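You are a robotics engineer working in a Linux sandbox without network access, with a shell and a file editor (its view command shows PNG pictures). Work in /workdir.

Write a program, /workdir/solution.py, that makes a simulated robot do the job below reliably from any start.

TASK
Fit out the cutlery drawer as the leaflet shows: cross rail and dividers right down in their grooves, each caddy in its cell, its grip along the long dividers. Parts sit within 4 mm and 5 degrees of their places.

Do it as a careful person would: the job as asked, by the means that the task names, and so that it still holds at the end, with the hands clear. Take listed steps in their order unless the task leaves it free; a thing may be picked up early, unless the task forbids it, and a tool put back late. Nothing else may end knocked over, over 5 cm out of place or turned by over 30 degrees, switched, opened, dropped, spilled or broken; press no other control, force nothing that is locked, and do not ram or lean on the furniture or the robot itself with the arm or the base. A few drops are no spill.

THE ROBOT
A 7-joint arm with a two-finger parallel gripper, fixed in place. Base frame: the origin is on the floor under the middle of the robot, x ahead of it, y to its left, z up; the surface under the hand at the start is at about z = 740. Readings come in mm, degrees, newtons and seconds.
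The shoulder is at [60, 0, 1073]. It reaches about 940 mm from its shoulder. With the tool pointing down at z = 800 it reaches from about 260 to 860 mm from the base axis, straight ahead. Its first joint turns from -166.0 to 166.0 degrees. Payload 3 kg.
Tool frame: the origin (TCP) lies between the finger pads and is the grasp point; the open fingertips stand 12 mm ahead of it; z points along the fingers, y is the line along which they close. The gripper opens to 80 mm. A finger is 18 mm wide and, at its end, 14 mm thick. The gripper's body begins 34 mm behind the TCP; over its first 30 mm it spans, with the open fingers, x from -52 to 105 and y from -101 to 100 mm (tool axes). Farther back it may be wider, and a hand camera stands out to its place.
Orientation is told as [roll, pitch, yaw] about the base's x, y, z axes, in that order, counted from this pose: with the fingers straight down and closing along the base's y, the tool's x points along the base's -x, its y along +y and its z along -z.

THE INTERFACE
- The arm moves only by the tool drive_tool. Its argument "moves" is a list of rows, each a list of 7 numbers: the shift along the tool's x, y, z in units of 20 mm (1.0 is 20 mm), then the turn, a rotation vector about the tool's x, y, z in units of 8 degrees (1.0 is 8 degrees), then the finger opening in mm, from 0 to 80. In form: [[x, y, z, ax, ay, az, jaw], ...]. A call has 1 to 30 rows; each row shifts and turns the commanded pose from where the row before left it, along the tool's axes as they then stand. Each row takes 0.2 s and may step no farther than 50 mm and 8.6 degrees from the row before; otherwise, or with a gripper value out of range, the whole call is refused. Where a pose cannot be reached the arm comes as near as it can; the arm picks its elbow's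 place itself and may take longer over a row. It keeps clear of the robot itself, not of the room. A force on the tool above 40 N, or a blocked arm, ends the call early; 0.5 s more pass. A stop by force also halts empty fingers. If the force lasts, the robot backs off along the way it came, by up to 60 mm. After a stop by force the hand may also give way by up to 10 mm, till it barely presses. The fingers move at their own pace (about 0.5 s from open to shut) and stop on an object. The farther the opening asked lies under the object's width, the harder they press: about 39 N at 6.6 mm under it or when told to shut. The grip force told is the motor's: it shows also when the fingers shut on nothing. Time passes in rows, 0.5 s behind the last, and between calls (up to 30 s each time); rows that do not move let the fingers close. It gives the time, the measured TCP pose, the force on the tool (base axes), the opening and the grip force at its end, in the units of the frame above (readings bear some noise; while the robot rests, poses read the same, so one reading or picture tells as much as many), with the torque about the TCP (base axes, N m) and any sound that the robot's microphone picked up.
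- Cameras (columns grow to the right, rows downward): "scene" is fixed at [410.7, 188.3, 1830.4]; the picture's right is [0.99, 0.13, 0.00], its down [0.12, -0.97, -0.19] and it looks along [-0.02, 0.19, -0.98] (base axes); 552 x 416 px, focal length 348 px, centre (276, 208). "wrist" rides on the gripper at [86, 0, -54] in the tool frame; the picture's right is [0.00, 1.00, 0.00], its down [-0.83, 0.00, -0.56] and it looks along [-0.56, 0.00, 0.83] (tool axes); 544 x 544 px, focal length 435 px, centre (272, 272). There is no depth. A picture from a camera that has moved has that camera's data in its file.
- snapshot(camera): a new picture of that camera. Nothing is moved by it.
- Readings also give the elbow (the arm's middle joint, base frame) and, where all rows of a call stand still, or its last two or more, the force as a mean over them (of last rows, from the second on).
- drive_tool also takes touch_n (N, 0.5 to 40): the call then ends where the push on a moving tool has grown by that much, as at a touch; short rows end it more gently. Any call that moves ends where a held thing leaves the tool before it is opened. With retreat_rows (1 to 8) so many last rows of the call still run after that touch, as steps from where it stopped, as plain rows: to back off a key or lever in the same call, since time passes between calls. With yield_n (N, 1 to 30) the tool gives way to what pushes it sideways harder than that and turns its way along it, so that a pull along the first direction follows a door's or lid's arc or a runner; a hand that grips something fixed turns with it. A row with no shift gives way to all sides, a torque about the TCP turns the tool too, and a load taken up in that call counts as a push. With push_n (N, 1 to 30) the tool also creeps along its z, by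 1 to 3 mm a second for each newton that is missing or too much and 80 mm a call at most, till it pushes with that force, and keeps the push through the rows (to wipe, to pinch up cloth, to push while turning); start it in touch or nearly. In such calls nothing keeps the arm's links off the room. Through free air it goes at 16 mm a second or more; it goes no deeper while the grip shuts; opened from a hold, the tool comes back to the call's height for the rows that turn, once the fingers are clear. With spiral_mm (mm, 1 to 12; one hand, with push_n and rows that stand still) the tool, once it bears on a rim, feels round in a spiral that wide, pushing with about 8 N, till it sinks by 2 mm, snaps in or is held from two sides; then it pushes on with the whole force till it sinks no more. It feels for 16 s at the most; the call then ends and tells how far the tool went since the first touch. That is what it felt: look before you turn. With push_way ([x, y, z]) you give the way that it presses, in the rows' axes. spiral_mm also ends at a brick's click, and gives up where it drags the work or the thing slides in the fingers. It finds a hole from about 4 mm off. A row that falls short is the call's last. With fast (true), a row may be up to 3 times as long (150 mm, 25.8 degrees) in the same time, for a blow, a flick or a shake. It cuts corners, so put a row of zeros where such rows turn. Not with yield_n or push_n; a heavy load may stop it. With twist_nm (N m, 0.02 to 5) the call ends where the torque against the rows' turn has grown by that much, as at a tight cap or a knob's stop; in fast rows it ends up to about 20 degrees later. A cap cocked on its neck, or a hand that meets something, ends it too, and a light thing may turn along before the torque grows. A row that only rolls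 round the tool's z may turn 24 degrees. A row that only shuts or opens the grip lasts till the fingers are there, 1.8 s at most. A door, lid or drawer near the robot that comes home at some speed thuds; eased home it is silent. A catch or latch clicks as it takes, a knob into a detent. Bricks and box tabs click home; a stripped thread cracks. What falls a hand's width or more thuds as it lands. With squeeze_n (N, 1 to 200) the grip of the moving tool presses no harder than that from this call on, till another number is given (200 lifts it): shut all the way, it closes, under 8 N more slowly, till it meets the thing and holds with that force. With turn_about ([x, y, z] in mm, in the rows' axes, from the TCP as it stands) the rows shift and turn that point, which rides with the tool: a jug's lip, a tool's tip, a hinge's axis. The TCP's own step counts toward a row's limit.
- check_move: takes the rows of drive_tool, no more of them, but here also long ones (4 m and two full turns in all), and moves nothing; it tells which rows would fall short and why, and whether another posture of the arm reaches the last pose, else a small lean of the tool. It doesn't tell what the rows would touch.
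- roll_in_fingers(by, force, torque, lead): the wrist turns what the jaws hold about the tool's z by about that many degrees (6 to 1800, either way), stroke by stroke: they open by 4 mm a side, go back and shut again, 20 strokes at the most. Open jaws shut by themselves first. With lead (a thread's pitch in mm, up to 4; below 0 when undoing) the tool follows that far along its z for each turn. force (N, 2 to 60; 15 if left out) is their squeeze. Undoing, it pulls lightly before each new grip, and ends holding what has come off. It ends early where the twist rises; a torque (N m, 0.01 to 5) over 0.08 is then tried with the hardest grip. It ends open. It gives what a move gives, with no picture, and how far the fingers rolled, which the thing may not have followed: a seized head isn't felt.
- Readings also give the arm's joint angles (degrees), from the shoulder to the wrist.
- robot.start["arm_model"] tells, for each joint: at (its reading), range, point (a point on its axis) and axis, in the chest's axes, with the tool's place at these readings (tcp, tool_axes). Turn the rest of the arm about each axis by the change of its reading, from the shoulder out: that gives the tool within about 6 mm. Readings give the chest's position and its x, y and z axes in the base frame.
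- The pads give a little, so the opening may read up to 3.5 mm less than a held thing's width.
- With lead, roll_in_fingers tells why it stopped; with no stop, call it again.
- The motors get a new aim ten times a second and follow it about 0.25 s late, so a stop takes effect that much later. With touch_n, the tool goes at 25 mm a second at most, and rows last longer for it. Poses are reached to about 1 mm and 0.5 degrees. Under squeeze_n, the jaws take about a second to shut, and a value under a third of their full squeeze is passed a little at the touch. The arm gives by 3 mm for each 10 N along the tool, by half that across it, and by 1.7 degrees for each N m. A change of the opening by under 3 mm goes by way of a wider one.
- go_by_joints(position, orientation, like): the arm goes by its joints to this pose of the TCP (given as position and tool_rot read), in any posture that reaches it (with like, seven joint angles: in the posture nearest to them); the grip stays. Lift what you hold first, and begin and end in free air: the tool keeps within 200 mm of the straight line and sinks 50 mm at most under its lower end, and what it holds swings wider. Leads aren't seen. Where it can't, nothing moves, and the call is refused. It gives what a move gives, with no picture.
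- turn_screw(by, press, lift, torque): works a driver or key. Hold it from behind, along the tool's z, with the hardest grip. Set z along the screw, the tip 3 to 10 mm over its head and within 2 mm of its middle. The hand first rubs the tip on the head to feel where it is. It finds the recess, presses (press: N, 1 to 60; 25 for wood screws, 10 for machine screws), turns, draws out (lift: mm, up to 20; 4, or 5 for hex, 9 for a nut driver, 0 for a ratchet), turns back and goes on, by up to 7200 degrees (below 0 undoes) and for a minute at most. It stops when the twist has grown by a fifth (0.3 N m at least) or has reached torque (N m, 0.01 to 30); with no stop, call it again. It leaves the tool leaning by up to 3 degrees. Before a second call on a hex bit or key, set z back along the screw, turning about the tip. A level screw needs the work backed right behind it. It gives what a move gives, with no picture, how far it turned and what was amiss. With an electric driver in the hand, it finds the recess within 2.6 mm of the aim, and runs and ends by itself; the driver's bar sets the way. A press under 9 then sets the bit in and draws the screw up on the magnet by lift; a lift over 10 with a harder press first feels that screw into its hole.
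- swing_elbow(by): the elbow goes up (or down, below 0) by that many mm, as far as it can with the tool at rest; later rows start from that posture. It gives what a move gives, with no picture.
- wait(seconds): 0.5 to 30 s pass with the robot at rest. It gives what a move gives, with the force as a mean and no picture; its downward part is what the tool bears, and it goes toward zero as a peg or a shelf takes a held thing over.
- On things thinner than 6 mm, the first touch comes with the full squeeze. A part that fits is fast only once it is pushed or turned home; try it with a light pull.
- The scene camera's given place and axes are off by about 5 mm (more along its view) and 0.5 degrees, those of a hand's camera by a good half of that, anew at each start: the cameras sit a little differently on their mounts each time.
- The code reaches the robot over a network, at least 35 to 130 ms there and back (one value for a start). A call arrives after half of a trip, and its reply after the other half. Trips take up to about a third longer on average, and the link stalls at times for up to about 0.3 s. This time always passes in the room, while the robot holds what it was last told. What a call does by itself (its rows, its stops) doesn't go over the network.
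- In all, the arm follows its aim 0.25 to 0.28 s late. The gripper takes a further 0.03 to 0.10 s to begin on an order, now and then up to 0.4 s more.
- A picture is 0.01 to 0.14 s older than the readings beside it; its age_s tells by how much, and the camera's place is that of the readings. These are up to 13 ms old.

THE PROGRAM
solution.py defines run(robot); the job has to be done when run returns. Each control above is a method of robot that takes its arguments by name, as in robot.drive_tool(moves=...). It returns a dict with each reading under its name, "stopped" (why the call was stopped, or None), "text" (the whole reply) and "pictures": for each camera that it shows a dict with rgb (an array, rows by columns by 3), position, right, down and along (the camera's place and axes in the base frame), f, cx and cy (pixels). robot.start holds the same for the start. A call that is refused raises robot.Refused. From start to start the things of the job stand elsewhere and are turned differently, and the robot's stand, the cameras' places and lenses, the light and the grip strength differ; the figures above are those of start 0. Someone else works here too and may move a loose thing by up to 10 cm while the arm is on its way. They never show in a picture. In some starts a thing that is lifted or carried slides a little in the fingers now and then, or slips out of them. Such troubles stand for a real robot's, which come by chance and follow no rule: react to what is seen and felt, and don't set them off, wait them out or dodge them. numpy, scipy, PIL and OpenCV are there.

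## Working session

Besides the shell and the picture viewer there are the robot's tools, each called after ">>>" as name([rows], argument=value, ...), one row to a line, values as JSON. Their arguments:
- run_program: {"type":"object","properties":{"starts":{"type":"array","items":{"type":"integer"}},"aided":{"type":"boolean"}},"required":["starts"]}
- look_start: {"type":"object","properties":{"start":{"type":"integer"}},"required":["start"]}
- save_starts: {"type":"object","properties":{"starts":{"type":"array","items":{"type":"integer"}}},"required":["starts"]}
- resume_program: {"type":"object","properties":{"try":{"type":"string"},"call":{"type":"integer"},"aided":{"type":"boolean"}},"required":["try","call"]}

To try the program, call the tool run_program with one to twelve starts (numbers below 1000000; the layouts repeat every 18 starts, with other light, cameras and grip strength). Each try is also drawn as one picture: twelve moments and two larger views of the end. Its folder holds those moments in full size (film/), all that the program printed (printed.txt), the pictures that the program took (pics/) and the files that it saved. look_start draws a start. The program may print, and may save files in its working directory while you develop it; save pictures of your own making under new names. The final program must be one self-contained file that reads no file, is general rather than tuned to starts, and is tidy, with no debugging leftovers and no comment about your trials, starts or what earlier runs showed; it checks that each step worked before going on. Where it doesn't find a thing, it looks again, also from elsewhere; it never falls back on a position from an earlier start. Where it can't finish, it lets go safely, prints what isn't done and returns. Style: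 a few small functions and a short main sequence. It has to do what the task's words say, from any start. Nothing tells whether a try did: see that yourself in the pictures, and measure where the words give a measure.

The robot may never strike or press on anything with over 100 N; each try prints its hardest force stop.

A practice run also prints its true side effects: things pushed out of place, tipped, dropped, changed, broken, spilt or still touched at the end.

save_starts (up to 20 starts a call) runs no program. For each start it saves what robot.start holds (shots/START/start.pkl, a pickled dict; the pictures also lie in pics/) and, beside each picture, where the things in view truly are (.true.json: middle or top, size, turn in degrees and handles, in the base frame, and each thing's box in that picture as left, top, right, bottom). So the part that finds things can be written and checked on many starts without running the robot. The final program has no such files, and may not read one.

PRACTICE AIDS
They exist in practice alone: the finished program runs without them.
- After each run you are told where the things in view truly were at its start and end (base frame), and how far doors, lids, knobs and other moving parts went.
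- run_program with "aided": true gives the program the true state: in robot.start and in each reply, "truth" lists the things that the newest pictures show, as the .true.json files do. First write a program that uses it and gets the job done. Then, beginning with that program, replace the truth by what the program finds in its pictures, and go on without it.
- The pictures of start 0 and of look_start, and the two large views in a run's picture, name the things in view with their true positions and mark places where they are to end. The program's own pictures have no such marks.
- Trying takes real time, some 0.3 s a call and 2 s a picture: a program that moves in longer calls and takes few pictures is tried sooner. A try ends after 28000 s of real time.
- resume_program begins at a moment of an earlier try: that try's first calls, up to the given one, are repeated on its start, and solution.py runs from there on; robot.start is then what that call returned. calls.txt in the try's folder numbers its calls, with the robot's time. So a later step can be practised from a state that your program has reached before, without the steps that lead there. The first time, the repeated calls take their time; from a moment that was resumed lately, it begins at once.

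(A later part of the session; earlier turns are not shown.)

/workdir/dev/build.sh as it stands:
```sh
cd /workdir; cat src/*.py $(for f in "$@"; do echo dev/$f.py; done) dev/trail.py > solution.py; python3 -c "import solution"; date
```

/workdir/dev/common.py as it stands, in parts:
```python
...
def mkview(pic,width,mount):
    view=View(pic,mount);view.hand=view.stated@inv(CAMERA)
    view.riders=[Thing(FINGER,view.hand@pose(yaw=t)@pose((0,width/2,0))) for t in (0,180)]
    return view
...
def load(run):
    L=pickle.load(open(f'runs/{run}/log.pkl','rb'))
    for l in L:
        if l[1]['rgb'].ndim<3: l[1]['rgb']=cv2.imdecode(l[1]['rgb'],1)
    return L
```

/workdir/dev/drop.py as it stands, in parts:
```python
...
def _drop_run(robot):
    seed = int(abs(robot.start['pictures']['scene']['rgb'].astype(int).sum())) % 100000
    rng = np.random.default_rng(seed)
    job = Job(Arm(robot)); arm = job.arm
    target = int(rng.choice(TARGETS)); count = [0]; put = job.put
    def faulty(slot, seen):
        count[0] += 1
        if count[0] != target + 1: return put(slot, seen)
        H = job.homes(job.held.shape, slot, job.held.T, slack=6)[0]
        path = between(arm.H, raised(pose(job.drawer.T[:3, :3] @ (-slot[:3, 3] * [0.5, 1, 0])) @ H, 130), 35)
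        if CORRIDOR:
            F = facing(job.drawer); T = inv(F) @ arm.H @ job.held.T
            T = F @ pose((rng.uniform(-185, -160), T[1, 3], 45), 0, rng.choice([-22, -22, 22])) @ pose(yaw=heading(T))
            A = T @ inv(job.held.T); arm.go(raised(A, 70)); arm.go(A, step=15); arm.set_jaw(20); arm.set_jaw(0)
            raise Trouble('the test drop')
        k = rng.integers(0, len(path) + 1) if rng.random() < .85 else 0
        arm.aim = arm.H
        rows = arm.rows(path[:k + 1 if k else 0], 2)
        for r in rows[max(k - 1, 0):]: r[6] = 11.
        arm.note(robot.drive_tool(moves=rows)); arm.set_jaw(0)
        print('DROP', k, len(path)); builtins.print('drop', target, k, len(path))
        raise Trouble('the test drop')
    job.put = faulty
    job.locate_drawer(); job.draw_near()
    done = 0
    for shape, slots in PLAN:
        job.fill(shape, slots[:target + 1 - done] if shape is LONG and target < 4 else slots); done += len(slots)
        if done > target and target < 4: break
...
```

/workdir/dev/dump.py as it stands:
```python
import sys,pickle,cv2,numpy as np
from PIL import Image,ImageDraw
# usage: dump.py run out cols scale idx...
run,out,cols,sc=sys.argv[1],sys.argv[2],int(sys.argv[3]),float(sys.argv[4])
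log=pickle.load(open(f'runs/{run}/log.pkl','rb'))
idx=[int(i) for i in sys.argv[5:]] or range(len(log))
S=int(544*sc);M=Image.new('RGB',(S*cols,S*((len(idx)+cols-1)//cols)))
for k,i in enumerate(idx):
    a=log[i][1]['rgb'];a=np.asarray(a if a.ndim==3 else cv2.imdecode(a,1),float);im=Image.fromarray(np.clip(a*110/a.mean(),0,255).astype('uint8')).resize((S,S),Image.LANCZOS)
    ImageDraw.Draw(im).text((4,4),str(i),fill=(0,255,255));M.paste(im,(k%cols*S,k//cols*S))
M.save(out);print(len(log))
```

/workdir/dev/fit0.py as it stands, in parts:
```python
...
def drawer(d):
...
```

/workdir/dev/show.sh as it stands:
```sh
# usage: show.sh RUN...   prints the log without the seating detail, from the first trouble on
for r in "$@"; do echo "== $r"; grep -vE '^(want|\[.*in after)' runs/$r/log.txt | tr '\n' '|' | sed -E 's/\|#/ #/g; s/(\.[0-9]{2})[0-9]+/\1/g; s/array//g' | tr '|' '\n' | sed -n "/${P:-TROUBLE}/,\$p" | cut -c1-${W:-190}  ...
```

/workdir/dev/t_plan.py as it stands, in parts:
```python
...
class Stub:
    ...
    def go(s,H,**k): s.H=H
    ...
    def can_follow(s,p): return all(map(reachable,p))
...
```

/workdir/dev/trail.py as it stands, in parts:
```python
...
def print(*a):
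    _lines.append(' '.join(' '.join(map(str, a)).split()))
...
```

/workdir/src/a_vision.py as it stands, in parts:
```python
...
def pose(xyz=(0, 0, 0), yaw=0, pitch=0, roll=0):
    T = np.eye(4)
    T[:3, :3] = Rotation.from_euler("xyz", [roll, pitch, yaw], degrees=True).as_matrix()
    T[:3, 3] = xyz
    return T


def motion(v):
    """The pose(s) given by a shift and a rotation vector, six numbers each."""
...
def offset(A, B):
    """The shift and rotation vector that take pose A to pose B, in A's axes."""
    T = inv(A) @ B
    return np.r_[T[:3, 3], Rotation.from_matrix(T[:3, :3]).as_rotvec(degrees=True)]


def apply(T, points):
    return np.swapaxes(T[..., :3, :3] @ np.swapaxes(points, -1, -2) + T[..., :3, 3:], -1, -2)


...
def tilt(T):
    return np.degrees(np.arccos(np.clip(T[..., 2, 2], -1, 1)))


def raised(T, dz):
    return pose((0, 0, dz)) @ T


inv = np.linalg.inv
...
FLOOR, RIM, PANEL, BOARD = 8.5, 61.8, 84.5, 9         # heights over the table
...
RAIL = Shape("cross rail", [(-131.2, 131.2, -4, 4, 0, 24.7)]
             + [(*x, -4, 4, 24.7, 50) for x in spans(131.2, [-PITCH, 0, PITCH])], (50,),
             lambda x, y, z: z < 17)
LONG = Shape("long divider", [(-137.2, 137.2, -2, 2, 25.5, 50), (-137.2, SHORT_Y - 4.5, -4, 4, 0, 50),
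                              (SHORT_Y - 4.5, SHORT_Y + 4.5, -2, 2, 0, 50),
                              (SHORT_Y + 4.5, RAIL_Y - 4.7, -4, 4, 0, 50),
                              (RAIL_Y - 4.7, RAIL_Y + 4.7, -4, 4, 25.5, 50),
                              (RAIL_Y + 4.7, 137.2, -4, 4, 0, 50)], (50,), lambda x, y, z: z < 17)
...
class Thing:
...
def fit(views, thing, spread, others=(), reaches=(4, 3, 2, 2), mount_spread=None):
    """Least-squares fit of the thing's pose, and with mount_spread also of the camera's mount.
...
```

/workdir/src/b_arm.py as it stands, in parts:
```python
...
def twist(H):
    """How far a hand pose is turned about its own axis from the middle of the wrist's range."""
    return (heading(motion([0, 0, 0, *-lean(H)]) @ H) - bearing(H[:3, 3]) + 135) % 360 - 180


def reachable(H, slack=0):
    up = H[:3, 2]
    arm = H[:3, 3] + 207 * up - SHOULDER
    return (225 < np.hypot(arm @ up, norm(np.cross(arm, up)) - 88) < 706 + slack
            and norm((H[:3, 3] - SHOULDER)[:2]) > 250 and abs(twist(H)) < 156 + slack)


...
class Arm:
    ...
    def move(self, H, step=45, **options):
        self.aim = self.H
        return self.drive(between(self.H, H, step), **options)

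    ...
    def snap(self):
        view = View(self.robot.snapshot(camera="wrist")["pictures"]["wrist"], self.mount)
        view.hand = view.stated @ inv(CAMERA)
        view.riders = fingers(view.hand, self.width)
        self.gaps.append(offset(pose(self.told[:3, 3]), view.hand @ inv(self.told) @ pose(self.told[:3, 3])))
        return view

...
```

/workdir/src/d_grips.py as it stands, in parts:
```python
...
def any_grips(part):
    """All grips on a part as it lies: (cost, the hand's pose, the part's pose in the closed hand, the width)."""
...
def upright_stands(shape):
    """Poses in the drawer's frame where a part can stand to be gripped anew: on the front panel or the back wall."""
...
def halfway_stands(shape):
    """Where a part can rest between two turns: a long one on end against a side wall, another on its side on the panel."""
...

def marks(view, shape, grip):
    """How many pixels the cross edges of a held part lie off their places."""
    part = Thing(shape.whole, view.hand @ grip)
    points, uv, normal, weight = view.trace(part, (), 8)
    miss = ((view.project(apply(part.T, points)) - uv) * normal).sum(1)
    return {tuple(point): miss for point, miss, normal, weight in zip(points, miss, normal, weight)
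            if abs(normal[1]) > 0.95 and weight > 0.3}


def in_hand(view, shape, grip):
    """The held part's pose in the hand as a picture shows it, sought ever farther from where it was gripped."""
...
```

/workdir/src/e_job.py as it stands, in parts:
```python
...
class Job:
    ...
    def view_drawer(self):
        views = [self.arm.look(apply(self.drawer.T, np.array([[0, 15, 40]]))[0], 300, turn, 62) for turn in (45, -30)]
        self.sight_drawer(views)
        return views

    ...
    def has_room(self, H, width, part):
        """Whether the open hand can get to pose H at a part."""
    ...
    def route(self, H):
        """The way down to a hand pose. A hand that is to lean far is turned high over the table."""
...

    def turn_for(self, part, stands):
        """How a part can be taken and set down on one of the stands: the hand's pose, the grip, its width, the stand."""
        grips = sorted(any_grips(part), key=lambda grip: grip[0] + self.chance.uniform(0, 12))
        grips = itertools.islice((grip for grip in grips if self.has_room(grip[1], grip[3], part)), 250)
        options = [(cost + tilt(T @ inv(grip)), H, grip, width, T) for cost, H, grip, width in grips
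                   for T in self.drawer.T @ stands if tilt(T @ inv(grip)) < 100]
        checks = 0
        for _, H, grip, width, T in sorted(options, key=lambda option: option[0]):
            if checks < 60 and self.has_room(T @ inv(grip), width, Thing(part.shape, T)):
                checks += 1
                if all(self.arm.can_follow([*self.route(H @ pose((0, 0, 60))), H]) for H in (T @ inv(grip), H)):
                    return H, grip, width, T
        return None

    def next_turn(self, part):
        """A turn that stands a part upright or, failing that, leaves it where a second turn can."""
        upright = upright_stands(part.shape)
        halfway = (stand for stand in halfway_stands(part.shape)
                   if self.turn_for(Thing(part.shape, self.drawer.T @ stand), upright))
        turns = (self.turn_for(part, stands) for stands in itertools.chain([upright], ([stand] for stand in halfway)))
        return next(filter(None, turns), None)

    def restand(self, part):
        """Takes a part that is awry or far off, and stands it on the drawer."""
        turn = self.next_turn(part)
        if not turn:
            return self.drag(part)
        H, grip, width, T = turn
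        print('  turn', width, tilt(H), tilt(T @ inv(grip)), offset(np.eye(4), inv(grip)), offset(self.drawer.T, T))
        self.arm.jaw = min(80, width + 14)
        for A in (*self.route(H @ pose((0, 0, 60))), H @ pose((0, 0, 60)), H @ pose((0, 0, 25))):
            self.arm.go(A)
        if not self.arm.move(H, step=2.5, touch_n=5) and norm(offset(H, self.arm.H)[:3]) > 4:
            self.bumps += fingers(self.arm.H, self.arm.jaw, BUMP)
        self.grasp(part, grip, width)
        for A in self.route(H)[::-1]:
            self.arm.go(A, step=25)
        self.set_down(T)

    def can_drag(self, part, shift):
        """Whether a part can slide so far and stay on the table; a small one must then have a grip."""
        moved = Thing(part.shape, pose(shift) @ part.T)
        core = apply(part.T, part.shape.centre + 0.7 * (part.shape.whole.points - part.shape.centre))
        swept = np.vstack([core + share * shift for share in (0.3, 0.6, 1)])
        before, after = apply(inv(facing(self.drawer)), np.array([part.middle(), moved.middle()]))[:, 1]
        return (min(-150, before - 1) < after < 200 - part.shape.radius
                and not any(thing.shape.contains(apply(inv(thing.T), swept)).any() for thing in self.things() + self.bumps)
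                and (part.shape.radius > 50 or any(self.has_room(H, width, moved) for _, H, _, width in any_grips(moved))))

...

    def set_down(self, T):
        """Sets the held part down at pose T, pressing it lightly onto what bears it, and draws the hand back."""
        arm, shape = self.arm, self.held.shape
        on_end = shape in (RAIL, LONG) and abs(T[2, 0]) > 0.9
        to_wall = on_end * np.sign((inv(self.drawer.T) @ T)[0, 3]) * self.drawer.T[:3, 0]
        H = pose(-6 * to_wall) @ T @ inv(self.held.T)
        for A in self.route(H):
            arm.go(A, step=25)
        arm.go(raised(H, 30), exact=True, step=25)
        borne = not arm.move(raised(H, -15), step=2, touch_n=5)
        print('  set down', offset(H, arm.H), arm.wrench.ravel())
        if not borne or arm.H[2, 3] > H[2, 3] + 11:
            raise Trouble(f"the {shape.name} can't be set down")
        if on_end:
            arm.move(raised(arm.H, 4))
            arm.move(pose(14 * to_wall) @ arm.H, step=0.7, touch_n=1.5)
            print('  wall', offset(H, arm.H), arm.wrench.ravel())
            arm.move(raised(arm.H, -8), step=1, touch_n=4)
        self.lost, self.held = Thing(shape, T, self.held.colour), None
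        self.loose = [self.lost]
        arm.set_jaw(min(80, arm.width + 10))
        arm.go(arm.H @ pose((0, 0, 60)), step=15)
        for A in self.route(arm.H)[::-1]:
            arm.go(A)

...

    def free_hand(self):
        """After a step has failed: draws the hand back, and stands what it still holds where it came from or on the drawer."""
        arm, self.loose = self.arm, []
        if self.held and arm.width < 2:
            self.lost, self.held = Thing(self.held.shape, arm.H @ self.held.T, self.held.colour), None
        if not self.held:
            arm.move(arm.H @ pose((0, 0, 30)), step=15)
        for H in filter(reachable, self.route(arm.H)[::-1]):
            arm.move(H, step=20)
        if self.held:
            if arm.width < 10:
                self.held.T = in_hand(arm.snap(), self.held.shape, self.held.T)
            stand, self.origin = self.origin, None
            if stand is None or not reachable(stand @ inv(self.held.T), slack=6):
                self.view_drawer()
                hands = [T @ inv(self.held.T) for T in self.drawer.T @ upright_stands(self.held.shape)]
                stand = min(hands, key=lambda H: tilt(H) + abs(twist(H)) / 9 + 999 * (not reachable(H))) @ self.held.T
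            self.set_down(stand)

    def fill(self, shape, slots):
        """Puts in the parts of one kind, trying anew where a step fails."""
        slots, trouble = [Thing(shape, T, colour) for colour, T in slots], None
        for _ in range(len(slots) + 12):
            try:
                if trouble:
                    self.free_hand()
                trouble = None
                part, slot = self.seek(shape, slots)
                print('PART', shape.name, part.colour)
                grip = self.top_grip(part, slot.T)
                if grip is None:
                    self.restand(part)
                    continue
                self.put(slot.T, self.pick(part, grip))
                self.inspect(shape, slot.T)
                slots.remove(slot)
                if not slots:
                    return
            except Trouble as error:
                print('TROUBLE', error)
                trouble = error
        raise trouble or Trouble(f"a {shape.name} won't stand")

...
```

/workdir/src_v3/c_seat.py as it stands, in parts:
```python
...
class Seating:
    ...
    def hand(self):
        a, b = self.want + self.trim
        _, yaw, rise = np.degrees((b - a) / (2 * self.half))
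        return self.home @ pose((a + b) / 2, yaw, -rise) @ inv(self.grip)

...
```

>>> run_program(starts=[2,5,8,11,15], aided=true)

```text
start 2: the program ran to its end; ended at 816 s after 428 calls; force stops 0; side effects: none; picture: runs/029_start2/film.png
truly, at the start (base frame, mm): cutlery drawer box middle [472.0, 502.0, 782.0], turned 131.0 degrees; notched cross rail middle [276.0, 651.0, 774.0], turned 51.0 degrees; long divider middle [160.0, 746.0, 774.0], turned 51.0 degrees; long divider middle [199.0, 714.0, 774.0], turned 51.0 degrees; long divider middle [237.0, 683.0, 774.0], turned 51.0 degrees; short divider middle [559.0, 212.0, 774.0], turned 45.0 degrees; short divider middle [615.0, 156.0, 774.0], turned 45.0 degrees; green caddy middle [626.0, 293.0, 775.0], turned -45.0 degrees; white caddy middle [697.0, 223.0, 775.0], turned -45.0 degrees; white caddy middle [701.0, 392.0, 775.0], turned -140.0 degrees; green caddy middle [775.0, 249.0, 775.0], turned -135.0 degrees; cutlery drawer parts board middle [218.0, 698.0, 752.0], turned -39.0 degrees
truly, at the end (base frame, mm): cutlery drawer box middle [472.0, 502.0, 782.0], turned 131.0 degrees; notched cross rail middle [402.0, 440.0, 773.0], turned -49.0 degrees; long divider middle [159.0, 746.0, 774.0], turned 50.0 degrees; long divider middle [198.0, 715.0, 774.0], turned 50.0 degrees; long divider middle [236.0, 683.0, 774.0], turned 50.0 degrees; short divider middle [559.0, 212.0, 774.0], turned 45.0 degrees; short divider middle [615.0, 156.0, 774.0], turned 45.0 degrees; green caddy middle [626.0, 293.0, 775.0], turned -45.0 degrees; white caddy middle [697.0, 223.0, 775.0], turned -45.0 degrees; white caddy middle [701.0, 395.0, 775.0], turned -140.0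 degrees; green caddy middle [775.0, 249.0, 775.0], turned -135.0 degrees; cutlery drawer parts board middle [217.0, 699.0, 752.0], turned -40.0 degrees; cutlery drawer parts board middle [661.0, 258.0, 752.0], turned -45.0 degrees
1 seated; ['test drop', 'fingers missed the cross rail', 'arm was stopped: stopped in row 8: the', 'arm was stopped: stopped in row 8: the']

start 5: the program ran to its end; ended at 524 s after 283 calls; force stops 1, the hardest at 53 N; side effects: none; picture: runs/029_start5/film.png
truly, at the start (base frame, mm): cutlery drawer box middle [382.0, 490.0, 782.0], turned -42.0 degrees; notched cross rail middle [200.0, 644.0, 774.0], turned 44.0 degrees; long divider middle [95.0, 751.0, 774.0], turned 44.0 degrees; long divider middle [130.0, 715.0, 774.0], turned 44.0 degrees; long divider middle [165.0, 680.0, 774.0], turned 44.0 degrees; short divider middle [488.0, 212.0, 774.0], turned 45.0 degrees; short divider middle [544.0, 156.0, 774.0], turned 45.0 degrees; green caddy middle [549.0, 328.0, 775.0], turned -146.0 degrees; white caddy middle [653.0, 195.0, 775.0], turned -73.0 degrees; white caddy middle [656.0, 450.0, 771.0], turned -90.0 degrees; green caddy middle [744.0, 290.0, 775.0], turned 93.0 degrees; cutlery drawer parts board middle [590.0, 258.0, 752.0], turned -45.0 degrees
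truly, at the end (base frame, mm): cutlery drawer box middle [382.0, 490.0, 782.0], turned -42.0 degrees; notched cross rail middle [444.0, 559.0, 773.0], turned 138.0 degrees; long divider middle [95.0, 751.0, 774.0], turned 44.0 degrees; long divider middle [130.0, 715.0, 774.0], turned 44.0 degrees; long divider middle [399.0, 508.0, 773.0], turned 48.0 degrees; short divider middle [488.0, 212.0, 774.0], turned 45.0 degrees; short divider middle [544.0, 156.0, 774.0], turned 45.0 degrees; green caddy middle [549.0, 328.0, 775.0], turned -146.0 degrees; white caddy middle [653.0, 195.0, 775.0], turned -73.0 degrees; white caddy middle [656.0, 450.0, 771.0], turned -90.0 degrees; green caddy middle [744.0, 290.0, 775.0], turned 93.0 degrees; cutlery drawer leaflet middle [652.0, 668.0, 873.0], turned -45.0 degrees; cutlery drawer parts board middle [147.0, 698.0, 752.0], turned -46.0 degrees; cutlery drawer parts board middle [590.0, 258.0, 752.0], turned -45.0 degrees
2 seated; ['arm was stopped: stopped in row 7: the', 'arm was stopped: stopped in row 14: th', 'arm was stopped: stopped in row 5: the']

start 8: the program ran to its end; ended at 328 s after 181 calls; force stops 0; side effects: none; picture: runs/029_start8/film.png
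truly, at the start (base frame, mm): cutlery drawer box middle [378.0, 419.0, 782.0], turned -44.0 degrees; notched cross rail middle [225.0, 597.0, 774.0], turned 44.0 degrees; long divider middle [120.0, 705.0, 774.0], turned 44.0 degrees; long divider middle [155.0, 669.0, 774.0], turned 44.0 degrees; long divider middle [190.0, 633.0, 774.0], turned 44.0 degrees; short divider middle [488.0, 142.0, 774.0], turned 45.0 degrees; short divider middle [544.0, 85.0, 774.0], turned 45.0 degrees; green caddy middle [477.0, 204.0, 775.0], turned 151.0 degrees; white caddy middle [636.0, 108.0, 775.0], turned -111.0 degrees; white caddy middle [643.0, 328.0, 775.0], turned 11.0 degrees; green caddy middle [726.0, 182.0, 775.0], turned 158.0 degrees; cutlery drawer parts board middle [590.0, 188.0, 752.0], turned -45.0 degrees
truly, at the end (base frame, mm): cutlery drawer box middle [378.0, 419.0, 782.0], turned -44.0 degrees; notched cross rail middle [443.0, 486.0, 773.0], turned 136.0 degrees; long divider middle [119.0, 705.0, 774.0], turned 44.0 degrees; long divider middle [395.0, 437.0, 773.0], turned 46.0 degrees; long divider middle [274.0, 545.0, 761.0], turned 46.0 degrees; short divider middle [488.0, 142.0, 774.0], turned 45.0 degrees; short divider middle [544.0, 85.0, 774.0], turned 45.0 degrees; green caddy middle [477.0, 204.0, 775.0], turned 151.0 degrees; white caddy middle [636.0, 108.0, 775.0], turned -111.0 degrees; white caddy middle [643.0, 328.0, 775.0], turned 11.0 degrees; green caddy middle [726.0, 182.0, 775.0], turned 158.0 degrees; cutlery drawer leaflet middle [623.0, 620.0, 873.0], turned -46.0 degrees; cutlery drawer parts board middle [171.0, 651.0, 752.0], turned -46.0 degrees; cutlery drawer parts board middle [590.0, 188.0, 752.0], turned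 -45.0 degrees
2 seated; ['test drop']

start 11: the program ran to its end; ended at 677 s after 390 calls; force stops 0; side effects: none; picture: runs/029_start11/film.png
truly, at the start (base frame, mm): cutlery drawer box middle [360.0, 540.0, 782.0], turned -43.0 degrees; notched cross rail middle [198.0, 710.0, 774.0], turned 43.0 degrees; long divider middle [95.0, 819.0, 774.0], turned 43.0 degrees; long divider middle [129.0, 783.0, 774.0], turned 43.0 degrees; long divider middle [163.0, 746.0, 774.0], turned 43.0 degrees; short divider middle [460.0, 227.0, 774.0], turned 51.0 degrees; short divider middle [522.0, 177.0, 774.0], turned 51.0 degrees; green caddy middle [482.0, 317.0, 775.0], turned -14.0 degrees; white caddy middle [568.0, 235.0, 775.0], turned -130.0 degrees; white caddy middle [552.0, 433.0, 775.0], turned -82.0 degrees; green caddy middle [679.0, 356.0, 775.0], turned 168.0 degrees; cutlery drawer parts board middle [556.0, 284.0, 752.0], turned -39.0 degrees
truly, at the end (base frame, mm): cutlery drawer box middle [360.0, 540.0, 782.0], turned -43.0 degrees; notched cross rail middle [423.0, 608.0, 773.0], turned -43.0 degrees; long divider middle [95.0, 819.0, 774.0], turned 43.0 degrees; long divider middle [129.0, 782.0, 774.0], turned 43.0 degrees; long divider middle [163.0, 746.0, 774.0], turned 43.0 degrees; short divider middle [460.0, 227.0, 774.0], turned 51.0 degrees; short divider middle [522.0, 177.0, 774.0], turned 51.0 degrees; green caddy middle [482.0, 317.0, 775.0], turned -14.0 degrees; white caddy middle [568.0, 235.0, 775.0], turned -130.0 degrees; white caddy middle [552.0, 433.0, 775.0], turned -82.0 degrees; green caddy middle [679.0, 356.0, 775.0], turned 168.0 degrees; cutlery drawer parts board middle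 [146.0, 764.0, 752.0], turned -47.0 degrees; cutlery drawer leaflet middle [647.0, 749.0, 873.0], turned -56.0 degrees; cutlery drawer parts board middle [556.0, 284.0, 752.0], turned -39.0 degrees
1 seated; ['test drop', "cross rail can't be set down", "cross rail can't be set down", "cross rail can't be set down", 'arm was stopped: stopped in row 12: th']

start 15: the program ran to its end; ended at 465 s after 202 calls; force stops 0; side effects: none; picture: runs/029_start15/film.png
truly, at the start (base frame, mm): cutlery drawer box middle [368.0, 400.0, 782.0], turned -44.0 degrees; notched cross rail middle [174.0, 526.0, 774.0], turned 48.0 degrees; long divider middle [63.0, 626.0, 774.0], turned 48.0 degrees; long divider middle [100.0, 593.0, 774.0], turned 48.0 degrees; long divider middle [137.0, 559.0, 774.0], turned 48.0 degrees; short divider middle [470.0, 78.0, 774.0], turned 53.0 degrees; short divider middle [534.0, 30.0, 774.0], turned 53.0 degrees; green caddy middle [545.0, 164.0, 775.0], turned -113.0 degrees; white caddy middle [601.0, 98.0, 775.0], turned 35.0 degrees; white caddy middle [614.0, 312.0, 772.0], turned -96.0 degrees; green caddy middle [716.0, 139.0, 775.0], turned -56.0 degrees; cutlery drawer parts board middle [118.0, 576.0, 752.0], turned -42.0 degrees
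truly, at the end (base frame, mm): cutlery drawer box middle [368.0, 399.0, 782.0], turned -44.0 degrees; notched cross rail middle [432.0, 467.0, 773.0], turned 136.0 degrees; long divider middle [63.0, 626.0, 774.0], turned 48.0 degrees; long divider middle [100.0, 593.0, 774.0], turned 48.0 degrees; long divider middle [137.0, 559.0, 774.0], turned 48.0 degrees; short divider middle [470.0, 78.0, 774.0], turned 53.0 degrees; short divider middle [534.0, 30.0, 774.0], turned 53.0 degrees; green caddy middle [545.0, 164.0, 775.0], turned -113.0 degrees; white caddy middle [601.0, 98.0, 775.0], turned 35.0 degrees; white caddy middle [614.0, 312.0, 772.0], turned -96.0 degrees; green caddy middle [716.0, 139.0, 775.0], turned -56.0 degrees; cutlery drawer leaflet middle [613.0, 584.0, 873.0], turned -43.0 degrees; cutlery drawer parts board middle [118.0, 576.0, 752.0], turned -42.0 degrees; cutlery drawer parts board middle [566.0, 137.0, 752.0], turned -37.0 degrees
1 seated; ['arm was stopped: stopped in row 1: the']
```

```bash
cd /workdir; for r in 2 5 11; do N=70 W=135 sh dev/show.sh 029_start$r | grep -vE '^(drawer|PART|seated|inspect|width|held|close 1)' | sed -E 's/stopped in row/row/; s/; the commanded.*//' | head -36; done
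```

```text
== 029_start2
TROUBLE the test drop #11 #12
seek cross rail ['wood'] [('cr', 'wo', 86, 58, ([305.1, 610.3, 753.5]), 89), ('lo', 'wo', 95, 45, ([237.7, 684.1, 774.3]), 0), ('lo', '
close 3 0.75 [305.2 609.8 754.7] 92.51 moved [ 0.3 2.4 -0.3 2.6 0. 0.2]
turn 50 2.51 87.0 [-117.2 12. 25. -90. 0. 0. ] [-128.3 -64. 139.5 70.7 67.1 -67.1]
grip 0.0 [-0.1 -0.1 -0.2 0. 0. 0. ]
TROUBLE the fingers missed the cross rail #19 #20
seek cross rail ['wood'] [('cr', 'wo', 90, 59, ([305.4, 609.9, 753.9]), 90), ('lo', 'wo', 93, 42, ([238.2, 683.6, 774.5]), 0), ('lo', '
close 3 0.75 [305.4 609.8 754.8] 92.85 moved [ 0.1 1.7 -0.1 1.9 -0. 0.1]
drag -90 70 [-189.8 -30.7 30.8 0. 0. 90. ]
dragged [-189.4 -101.3 29.5 0. 0.1 89.9] [ 2.4 -0.6 5. 0. -0.1 -0. ] None #27 #28
seek cross rail ['wood'] [('cr', 'wo', 88, 59, ([269.9, 572.2, 753.7]), 90), ('lo', 'wo', 92, 37, ([236.8, 683.8, 774.6]), 0), ('lo', '
close 3 0.88 [269.9 571.8 753.7] 90.85 moved [-0.3 -0.4 -0.3 -0.7 0. -0. ]
turn 50 30.10 63.00 [ -92.9 -10.7 25. -29.6 -110.4 110.4] [-128.3 -64. 139.5 70.7 67.1 -67.1]
grip 49.1 [ 0.1 -0.1 0.4 -0. 0.1 0. ]
set down [ 1. 0.2 -0.3 -0. 0.2 0.1] [ 0.2 0.3 0.5 -0.1 0. -0. ]
wall [-1.8 -0.3 13.9 -0. 0.2 0.1] [ 0. 0.1 -0.8 -0. -0. 0. ] #35 #36 #37
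close 3 0.23 [604.7 449.6 875.5] 90.44 moved [ 3.9 1.6 1.2 2.1 0.3 -0.3] #38 #39
seek cross rail ['wood'] [('cr', 'wo', 85, 58, ([626.1, 400.1, 794.2]), 92)] #43 #44 #45
close 3 0.92 [626. 400.1 794.1] 92.10 moved [ 0. 0.4 -0. 0.8 -0.1 -0. ]
turn 50 47.83 63.00 [ 0. 2. 25. 87.8 23.5 23.5] [-128.3 -114. 139.5 -67.8 -71.5 -71.5]
grip 49.6 [-0. -0.3 0.8 0.1 0. 0. ]
TROUBLE the arm was stopped: row 8: the held thing left the tool
seek cross rail ['wood'] [('cr', 'wo', 94, 57, ([444.6, 542. , 784.9]), 81)] #51 #52 #53
close 3 0.84 [444.3 542.1 784.6] 82.53 moved [-0.1 0.2 0.2 1.3 0. -0. ]
turn 50 34.08 67.00 [ -0. 2. 25. 20.5 116.4 116.4] [-128.3 -114. 139.5 -67.8 -71.5 -71.5]
grip 49.5 [ 0. 0.1 0.1 0.1 0.1 -0. ]
set down [-0.3 -0.2 0.1 0.3 -0. -0.1] [ 0.2 -0.7 -1. -0. 0. 0. ]
wall [-6.2 -0.1 -4.2 0.4 -0. -0.1] [-0.8 0.3 -1.9 0. 0. 0. ] #54 #55 #56
close 3 0.84 [604.5 448.6 880. ] 90.09 moved [ 0.5 0.3 -0.4 -0.2 -0.1 0.1]
turn 8 60.13 30.00 [ 0. 0. 38. 0. 30. 0.] [ 0. -154. 84.5 0. 0. 180. ]
TROUBLE the arm was stopped: row 8: the arm was blocked
seek cross rail ['wood'] [('cr', 'wo', 87, 36, ([604.1, 448.4, 879.9]), 90), ('cr', 'wo', 65, 38, ([775.2, 351.2, 772.7]), 161)] #62 #6
close 3 0.91 [604.5 449. 879.5] 90.06 moved [-0.4 0.3 -0.6 0.3 -0. -0.1]
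turn 8 60.10 30.00 [ 0. 0. 38. 0. 30. 0.] [ 0. -154. 84.5 0. 0. 180. ]
grip 7.7 [ 0.1 -0.2 0.4 0. -0. 0. ]
== 029_start5
TROUBLE the arm was stopped: row 7: the held thing left the tool
seek cross rail ['wood'] [('cr', 'wo', 85, 56, ([199.1, 643.8, 774.2]), 0), ('lo', 'wo', 87, 47, ([165.6, 680.3, 774. ]), 0), ('lo', 'w
grip 7.9 [-0.2 -0.1 -0.2 0. -0. 0.1] #17
TROUBLE the arm was stopped: row 14: the held thing left the tool
seek cross rail ['wood'] [('cr', 'wo', 78, 61, ([389.8, 542. , 782.4]), 96)] #23 #24 #25
close 3 0.9 [389.6 542. 782.3] 95.86 moved [-0.1 0.4 -0.2 0.7 0.1 -0.2]
turn 50 33.01 73.00 [ 0. -2. 25. -20.5 116.4 -116.4] [-128.3 -114. 139.5 -67.8 -71.5 -71.5]
grip 49.8 [-0.1 0.1 0. -0. 0. 0. ]
set down [-0.9 -0.2 0.7 -0.3 -0.1 0.1] [-0.1 -0.3 0.2 0. 0. 0. ]
wall [-4.5 -0.5 6.8 -0.2 0.2 0.1] [ 0.8 -0.5 -0.7 -0. -0.1 -0. ] #26 #27 #28
close 3 0.85 [244.7 528.8 880.1] 89.71 moved [ 0.9 -0.3 0.5 0.8 0.3 -1.1]
turn 8 29.96 60.00 [117.2 -0. 38. 90. -0. 155.9] [ -0. -154. 84.5 0. 0. -0. ]
grip 7.9 [ 0. -0. -0.1 0. -0. 0. ]
set down [ 2. -0.6 1.4 -0.1 -0.2 -0.5] [-0.4 0.3 -0.3 0.1 0.1 -0.1] #29
grip 7.5 [-0.1 -0.1 -0. 0. -0. 0. ] #30
TROUBLE the arm was stopped: row 5: the force on the tool passed its limit at 53 N (the readings are from after the stop); t
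in hand 0.55 [ 3.9 0.2 -1.3 0. -13.1 0. ] #32 #33
set down [-0.3 -1.1 1.4 0. -0.5 0. ] [ 0.7 0.4 0.5 0.1 0.1 -0.1] #34
grip 7.6 [-0.1 0. -0. 0. 0. 0. ] #35
seek long divider [] [('lo', 'wo', 86, 49, ([165.2, 680.3, 774.2]), 0), ('lo', 'wo', 84, 51, ([130.3, 716. , 774.4]), 0), ('lo', 'wo', 
grip 7.4 [-0. -0.2 0. 0. -0. 0. ] #44
== 029_start11
TROUBLE the test drop #11 #12
seek cross rail ['wood'] [('cr', 'wo', 88, 61, ([230.3, 677. , 752.1]), 90), ('lo', 'wo', 93, 44, ([162.3, 746.7, 773. ]), 0), ('lo', '
close 3 0.83 [230.6 676.7 752.5] 91.50 moved [ 0. -1. -0.4 -1.3 -0. 0. ]
drag -90 70 [-187.5 -12.7 29.7 0. 0. 90. ]
dragged [-187.5 -81.8 30.7 0.1 -0.3 90. ] [ 1.1 1.6 5. 0. 0.1 -0. ] None #19 #20
seek cross rail ['wood'] [('cr', 'wo', 91, 60, ([185.2, 625.5, 751.1]), 71), ('lo', 'wo', 93, 42, ([162.3, 746.7, 772.9]), 0), ('lo', '
close 3 0.85 [185.3 625.3 751.3] 72.64 moved [ 0.1 1. -0.1 1.6 -0. -0.1]
drag -90 40 [-186.1 -81.3 28.7 0. 0. 180. ]
dragged [-185.2 -120.7 30.7 0.1 -0.4 180. ] [ 0.2 -0.3 4.2 -0. 0. 0. ] None #27 #28
seek cross rail ['wood'] [('cr', 'wo', 84, 61, ([160.7, 593.8, 749.8]), 76), ('lo', 'wo', 92, 42, ([162.2, 746.7, 772.8]), 0), ('lo', '
close 3 0.83 [160.7 593.4 750.6] 79.86 moved [-0.3 -2.3 -0.1 -3.2 0.1 -0.1]
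turn 50 10.14 87.00 [ -87.9 -12. 25. 0. -127.3 127.3] [-128.3 -114. 139.5 -70.7 67.1 67.1]
grip 49.1 [-0.2 0. 0.2 -0. -0. -0. ]
set down [28. -1.8 1.4 0.1 0.2 0. ] [-0.5 -0.3 -0.7 0. 0. 0. ]
TROUBLE the cross rail can't be set down #35 #36
set down [ 0.4 -16.1 0.1 0. -0.3 0.3] [-0.8 0.4 1.3 -0. 0. -0. ]
TROUBLE the cross rail can't be set down #37 #38
set down [ 0.4 -16. 1.9 0. -0.3 -0.1] [-0.8 -1.8 0.6 -0. 0.1 0. ]
TROUBLE the cross rail can't be set down #39
TROUBLE the arm was stopped: row 12: the held thing left the tool
seek cross rail ['wood'] [('cr', 'wo', 92, 61, ([310.9, 515.3, 800.7]), 86), ('cr', 'wo', 66, 34, ([232.8, 641.6, 744.4]), 92), ('lo', 
close 3 0.87 [311. 515.2 800.7] 86.80 moved [-0. -0.2 0.1 -0.4 0. -0. ]
turn 50 3.62 73.00 [ 0. -2. 25. -20.5 116.4 -116.4] [-128.3 -114. 139.5 -67.8 -71.5 -71.5]
grip 49.8 [ 0. -0.2 0. 0. 0. 0. ]
set down [ 0.5 -0.2 -1.1 0.1 0.3 0.1] [-0.2 0.7 0. 0. -0. 0. ]
wall [-1.5 0.8 7.5 0. 0.4 0.1] [-0.2 0.2 -0.7 -0. 0. 0. ] #48 #49 #50
close 3 0.93 [221.5 581. 878.3] 89.94 moved [-0. -1.4 -0.6 -0.5 0. -0.5]
turn 8 20.24 70.00 [117.2 0. 12. 0. 70. 0. ] [ -0. -154. 84.5 0. 0. 0. ]
grip 7.7 [-0.2 -0. 0.1 0. 0. 0. ]
set down [-2.3 -1.3 1.3 -0.2 -0. -0.3] [ 0.1 -0.6 0.9 -0. -0. 0. ] #51
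grip 7.5 [ 0.1 0. -0.4 0.1 0. -0. ] #52
```

```bash
cd /workdir; P='set down . 2. -0.6' N=10 sh dev/show.sh 029_start5; P='PART' N=6 sh dev/show.sh 029_start15; python3 dev/dump.py 029_start11 /tmp/a.png 4 0.6 32 33 35 36; python3 dev/dump.py 029_start5 /tmp/b.png 4 0.6 29 30 31 32; python3 -c "
from PIL import Image
a,b=Image.open('/tmp/a.png'),Image.open('/tmp/b.png');M=Image.new('RGB',(a.width,a.height*2));M.paste(a,(0,0));M.paste(b,(0,a.height));M.save('/tmp/a.png')"
```

```text
== 029_start5
set down [ 2. -0.6 1.4 -0.1 -0.2 -0.5] [-0.4 0.3 -0.3 0.1 0.1 -0.1] #29
close 1 0.77 [295.9 395.9 849.1] 0.0 moved [-2.3 0.4 0. 0. 0. -0.4]
PART cross rail wood
grip 7.5 [-0.1 -0.1 -0. 0. -0. 0. ] #30
held [ 14.3 0.1 -27.2 0.2 -0. -180. ]
TROUBLE the arm was stopped: stopped in row 5: the force on the tool passed its limit at 53 N (the readings are from after the stop); the commanded pose is now the measured one #31
in hand 0.55 [ 3.9 0.2 -1.3 0. -13.1 0. ] #32 #33
drawer 0.92 [0.2 0.1 0. 0. 0. 0. ]
set down [-0.3 -1.1 1.4 0. -0.5 0. ] [ 0.7 0.4 0.5 0.1 0.1 -0.1] #34
close 1 0.81 [299.5 393.3 849.1] 1.47e-06 moved [1.9 0.9 0. 0. 0. 0. ]
== 029_start15
PART cross rail wood
grip 7.8 [ 0.2 0. 0. 0. -0. -0. ] #10
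held [ 16.8 -0. -27.5 -0. -0. 0. ]
TROUBLE the arm was stopped: stopped in row 1: the held thing left the tool; the commanded pose is now the measured one #11 #12
drawer 0.95 [ 0.1 -0.1 0. 0. 0. 0. ] #13 #14 #15
seek cross rail ['wood'] [('cr', 'wo', 88, 55, ([212.4, 484.6, 752.6]), 102), ('lo', 'wo', 95, 41, ([136.6, 559. , 774.6]), 0), ('lo', 'wo', 95, 44, ([ 99.5, 592.8, 774.2]), 0), ('lo', 'wo',
57
49
```

View /tmp/a.png

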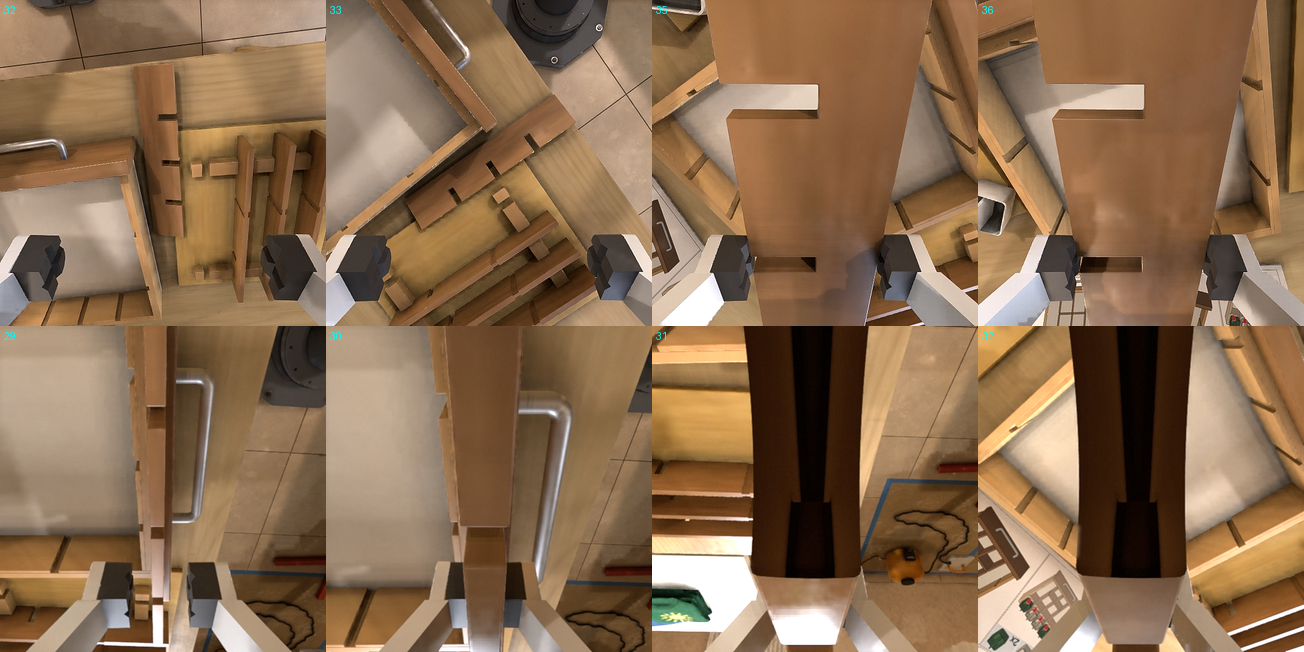

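```bash
cd /workdir; head -3 runs/029_start5/calls.txt | cut -c1-200; grep -n -B4 -A2 -i "53 N\|limit" runs/029_start5/calls.txt | cut -c1-330; ls runs/029_start5/film; for d in runs/02[2389]_start*; do grep -B1 -h "left the tool" $d/log.txt | tr '\n' ' ' | sed -E 's/the arm was stopped: stopped in//g; s/: the held[a-z ;]*//g' | cut -c1-200; echo; done | grep .
```

```text
1 0.1 s snapshot
2 6.5 s drive_tool
3 6.6 s snapshot
00_0s.png
01_22s.png
02_53s.png
03_76s.png
04_116s.png
05_162s.png
06_193s.png
07_243s.png
08_288s.png
09_359s.png
10_428s.png
11_524s.png
held [ 0.2 0. -45.6 0. -0.1 0. ] TROUBLE  row 9
held [ 0.6 0. -44.6 0. 0. 0. ] TROUBLE  row 7
held [ 16. -0.6 -28.2 0. 0.1 -0. ] TROUBLE  row 7
held [ 0.1 -0.2 -28.3 0. -0.2 0. ] TROUBLE  row 7-- held [ -0.6 -0.2 -27.7 0. 0.2 0. ] TROUBLE  row 7
#39 TROUBLE  row 12
held [ 16.8 -0. -27.5 -0. -0. 0. ] TROUBLE  row 1
grip 49.6 [-0. -0.3 0.8 0.1 0. 0. ] TROUBLE  row 8
held [ 17. -0.1 -27.8 0.2 0. -180. ] TROUBLE  row 7-- held [ 16.4 0. -28. 0.3 -0. -180. ] TROUBLE  row 14
```

```bash
cd /workdir; for d in runs/02[0-9]_start*; do awk -v d=$d '/^held/{h=$0} /^in hand/{split($0,a,/[][]/); split(a[2],v," "); if (v[1]*v[1]+v[3]*v[3]+v[5]*v[5]>9) print substr(d,6), h, $0}' $d/log.txt 2>/dev/null; done | cut -c1-140; grep -h "force stops [1-9]" -r runs/*/printed.txt | head
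```

```text
022_start18 held [ -0.4 0. -44.5 -0.3 0. -180. ] in hand 1.07 [ 3.3 0.1 -0.2 -0. -3.8 0. ]
022_start2 held [ -0.5 0.6 -34.2 -0. 0.1 -0. ] in hand 0.89 [ 1.6 0. -15. 0. -1.2 0. ]
022_start21 held [ 0.9 0. -45.4 0. -0.1 0. ] in hand 1.07 [-2.4 -0. -1.4 -0. 2.8 -0. ]
023_start13 held [ -0.3 -0.6 -28.6 -0. -0. 0. ] in hand 0.84 [-1.9 -0.2 -3.1 -0. 2. -0. ]
028_start10 held [ -0.9 0. -34.5 0. -0. 0. ] in hand 0.87 [-3.9 -0.1 3.5 0. 3.5 0. ]
028_start17 held [ -8.7 0. -33.8 0. 12.1 0. ] in hand 0.93 [-7.4 -0.3 6.3 -0. 10. 0. ]
029_start5 held [ 14.3 0.1 -27.2 0.2 -0. -180. ] in hand 0.55 [ 3.9 0.2 -1.3 0. -13.1 0. ]
```

```bash
cd /workdir; cat > /tmp/t.py <<'EOF'
exec(open('dev/common.py').read())
L=load('029_start11'); v=mkview(L[35][1],L[35][2],L[35][3])
grip=inv(motion([-87.9,-12,25,0,-127.3,127.3]))
print(offset(np.eye(4),grip), [t for t in L[35][4] if 'rail' in t['name']], v.hand[:3,3], tilt(v.hand))
res=[]
for pitch in range(-30,31,6):
  for dx in (-20,-10,0,10,20):
    p=Thing(RAIL.whole,v.hand@pose((dx,0,0),pitch=pitch)@grip)
    q=fit([v],p,[8,5,1,1,1,5],reaches=(16,10,6,4,3)); res.append((round(q,2),offset(np.eye(4),inv(v.hand)@p.T@inv(grip))))
for r in sorted(res,key=lambda r:-r[0])[:4]: print(r)
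c=[t for t in L[35][4] if 'rail' in t['name']][0]['centre']; print('true centre in hand',apply(inv(v.hand),np.array([c])),'planned',apply(grip,RAIL.centre[None]))
EOF
python3 /tmp/t.py
```

```text
[ -87.9   25.   -12.    -0.  -127.3  127.3] [{'name': 'notched cross rail', 'centre': [419.0, 453.0, 972.0], 'size': [263.0, 8.0, 50.0], 'yaw': -75.0, 'tilt': 90, 'foot_top_z': [961.0, 983.0]}] [403.4 511.9 980.7] 5.848311128547086
(np.float32(0.63), array([20.8, -0.8, -0.6,  0.5, -2.9, -0.2]))
(np.float32(0.63), array([20.8, -0.8, -0.6,  0.5, -2.9, -0.2]))
(np.float32(0.61), array([18.6, -0.4, -0.5, -0.9, -3. , -0.2]))
(np.float32(0.61), array([18.6, -0.4, -0.5, -0.8, -3. , -0.2]))
true centre in hand [[-59.8   0.6 -14.8]] planned [[-87.9   0.  -12. ]]
```

```bash
cd /workdir; python3 - <<'EOF'
def sub(f,a,b):
    s=open(f).read(); assert s.count(a)==1,(f,a,s.count(a)); open(f,'w').write(s.replace(a,b))
j='src/e_job.py'; g='src/d_grips.py'
sub(g,'''def marks(''','''def flat_stands(shape):
    """Where a long part can lie with room all round it: across a back corner of the drawer."""
    return [pose((96 * side, 101, RIM + 4), yaw - 45 * side, roll=roll) @ pose((0, 0, -25))
            for side in (-1, 1) for yaw in (0, 180) for roll in (-90, 90) if shape in (RAIL, LONG)]


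def on_end(shape, T):
    return shape in (RAIL, LONG) and abs(T[2, 0]) > 0.9


def marks(''')
sub(j,'''                   for T in self.drawer.T @ stands if tilt(T @ inv(grip)) < 100]
''','''                   for T in self.drawer.T @ stands
                   if tilt(T @ inv(grip)) < 100 and (abs(inv(grip)[0, 3]) < 45 or not on_end(part.shape, T))]
''')
sub(j,'''        """A turn that stands a part upright or, failing that, leaves it where a second turn can."""
        upright = upright_stands(part.shape)
        halfway = (stand for stand in halfway_stands(part.shape)
                   if self.turn_for(Thing(part.shape, self.drawer.T @ stand), upright))
        turns = (self.turn_for(part, stands) for stands in itertools.chain([upright], ([stand] for stand in halfway)))
        return next(filter(None, turns), None)
''','''        """A turn that stands a part upright or, failing that, leaves it where further turns can."""
        shape, upright = part.shape, upright_stands(part.shape)
        grips = sorted(any_grips(part), key=lambda grip: grip[0] + self.chance.uniform(0, 12))
        grips = list(itertools.islice((grip for grip in grips if self.has_room(grip[1], grip[3], part)), 250))
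        halfway = ([stand] for stand in halfway_stands(shape)
                   if self.turn_for(Thing(part.shape, self.drawer.T @ stand), upright))
        turns = (self.turn_for(part, stands) for stands in itertools.chain([upright], ([stand] for stand in halfway)))
        return next(filter(None, turns), None)
''')
s=open(j).read()
a=s.index('    def turn_for'); b=s.index('    def restand')
s=s[:a]+'''    def free_grips(self, part):
        """The handiest of the grips on a part that the hand has room for."""
        grips = sorted(any_grips(part), key=lambda grip: grip[0] + self.chance.uniform(0, 12))
        return list(itertools.islice((grip for grip in grips if self.has_room(grip[1], grip[3], part)), 250))

    def turn_for(self, shape, grips, stands):
        """How a part can be taken and set down on one of the stands: the hand's pose, the grip, its width, the stand."""
        options = [(cost + tilt(T @ inv(grip)), H, grip, width, T) for cost, H, grip, width in grips
                   for T in (self.drawer.T @ stand for stand in stands)
                   if tilt(T @ inv(grip)) < 100 and (abs(inv(grip)[0, 3]) < 45 or not on_end(shape, T))]
        checks = 0
        for _, H, grip, width, T in sorted(options, key=lambda option: option[0]):
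            if checks < 60 and self.has_room(T @ inv(grip), width, Thing(shape, T)):
                checks += 1
                if all(self.arm.can_follow([*self.route(A @ pose((0, 0, 60))), A]) for A in (T @ inv(grip), H)):
                    return H, grip, width, T
        return None

    def next_turn(self, part):
        """A turn that stands a part upright or, failing that, leaves it where further turns can."""
        shape, grips, upright = part.shape, self.free_grips(part), upright_stands(part.shape)
        halfway = (self.turn_for(shape, grips, [stand]) for stand in halfway_stands(shape))
        halfway = (turn for turn in halfway if turn and self.turn_for(shape, self.free_grips(Thing(shape, turn[-1])), upright))
        return self.turn_for(shape, grips, upright) or next(halfway, None) or self.turn_for(shape, grips, flat_stands(shape))

'''+s[b:]
open(j,'w').write(s)
sub(j,"(part.shape.radius > 50 or any(self.has_room(H, width, moved) for _, H, _, width in any_grips(moved))))","(part.shape.radius > 50 or self.free_grips(moved)))")
sub(j,"        self.arm.jaw = min(80, width + 14)\n        for A in (*self.route","        self.arm.jaw, self.origin = min(80, width + 14), None\n        for A in (*self.route")
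sub(j,'''    def set_down(self, T):
        """Sets the held part down at pose T, pressing it lightly onto what bears it, and draws the hand back."""
        arm, shape = self.arm, self.held.shape
        on_end = shape in (RAIL, LONG) and abs(T[2, 0]) > 0.9
        to_wall = on_end * np.sign((inv(self.drawer.T) @ T)[0, 3]) * self.drawer.T[:3, 0]
        H = pose(-6 * to_wall) @ T @ inv(self.held.T)
        for A in self.route(H):
            arm.go(A, step=25)
        arm.go(raised(H, 30), exact=True, step=25)
''','''    def set_down(self, T, early=35):
        """Sets the held part down at pose T, where it may touch that many mm early, and draws the hand back."""
        arm, shape = self.arm, self.held.shape
        to_wall = on_end(shape, T) * np.sign((inv(self.drawer.T) @ T)[0, 3]) * self.drawer.T[:3, 0]
        H = pose(-10 * to_wall) @ T @ inv(self.held.T)
        for A in self.route(H):
            arm.go(A, step=25)
        arm.go(raised(H, 75 if on_end(shape, T) else 30), exact=True, step=25)
''')
sub(j,"arm.H[2, 3] > H[2, 3] + 11:","arm.H[2, 3] > H[2, 3] + early:")
sub(j,"        if on_end:\n","        if on_end(shape, T):\n")
sub(j,"pose(14 * to_wall)","pose(18 * to_wall)")
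s=open(j).read()
a=s.index('    def free_hand'); b=s.index('    def fill')
s=s[:a]+'''    def free_hand(self):
        """After a step has failed: draws the hand back and sets down what it still holds."""
        arm, self.loose = self.arm, []
        if self.held and arm.width < 2:
            self.lost, self.held = Thing(self.held.shape, arm.H @ self.held.T, self.held.colour), None
        if not self.held:
            arm.move(arm.H @ pose((0, 0, 30)), step=15)
        for H in filter(reachable, self.route(arm.H)[::-1]):
            arm.move(H, step=20)
        if self.held:
            self.put_back()

    def put_back(self):
        """Stands the held part where it came from, or else on the drawer as suits its grip."""
        arm, held, origin, self.origin = self.arm, self.held, self.origin, None
        if arm.width < 10:
            held.T = in_hand(arm.snap(), held.shape, held.T)
        if origin is not None and reachable(origin @ inv(held.T), slack=6):
            return self.set_down(origin, early=11)
        self.view_drawer()
        stands = upright_stands(held.shape) + (flat_stands(held.shape) or halfway_stands(held.shape))
        hands = [self.drawer.T @ stand @ inv(held.T) for stand in stands]
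        self.set_down(min(hands, key=lambda H: tilt(H) + abs(twist(H)) / 9 + 999 * (not reachable(H))) @ held.T)

'''+s[b:]
open(j,'w').write(s)
EOF
OMP_NUM_THREADS=1 timeout 560 python3 dev/t_plan.py | grep -v '^  drag'; sh dev/build.sh drop tg
```

```text
0 cr at [-193  -14   13] tilt 90 slope 0 hd -82: DRAG 3s
6 cr at [ 45 -23  44] tilt 97 slope 13 hd -27:[w50 10>67 to [-128 -114  139]] 7s
9 cr at [-24  -6  62] tilt 13 slope 13 hd 165:[w8 13>0 to [   0 -154   84]] 3s
12 lo at [-354  -52   28] tilt 90 slope 0 hd 88: DRAG 4s
15 lo at [-76  -5  61] tilt 11 slope -11 hd 87:[w8 11>0 to [   0 -154   84]] 4s
18 cr at [-73  42  47] tilt 101 slope 13 hd 128:[w50 13>67 to [-128 -113  139]] 7s
21 lo at [-152   -3   24] tilt 0 slope 0 hd 88: DRAG 6s
29 lo at [-24   0  87] tilt 0 slope 0 hd 90: top grip
32 cr at [-162  -19   55] tilt 68 slope 11 hd -62:[w50 22>73 to [-128 -114  139]] 7s
8 ca at [-60 -53  35] tilt 95 slope 84 hd -58:[w55 15>80 to [ -99 -153   84]] 2s
10 sh at [216  -9  12] tilt 90 slope 0 hd -133:[w60 20>70 to [ -99 -154  134]] 2s
19 sh at [195 -73   4] tilt 90 slope 0 hd -72:[w60 30>60 to [-100 -153  134]] 2s
22 sh at [ 171 -114   10] tilt 102 slope 1 hd -83:[w60 37>40 to [-100 -153   84]] 2s
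25 sh at [ 85 -25  12] tilt 90 slope 0 hd 151:[w50 20>20 to [  25 -154   88]] 4s
019_start2 cr at [208  37  25] tilt 119 slope 0 hd -80: DRAG 2s
019_start15 sh at [  94 -214    3] tilt 90 slope 0 hd 35: NONE 8s
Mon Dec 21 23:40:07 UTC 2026
```

```bash
cd /workdir; sed -i 's/slots\[:target + 1 - done\] if shape is LONG and target < 4 else slots/slots/' dev/drop.py; sh dev/build.sh drop tg
```

```text
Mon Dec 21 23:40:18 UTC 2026
```

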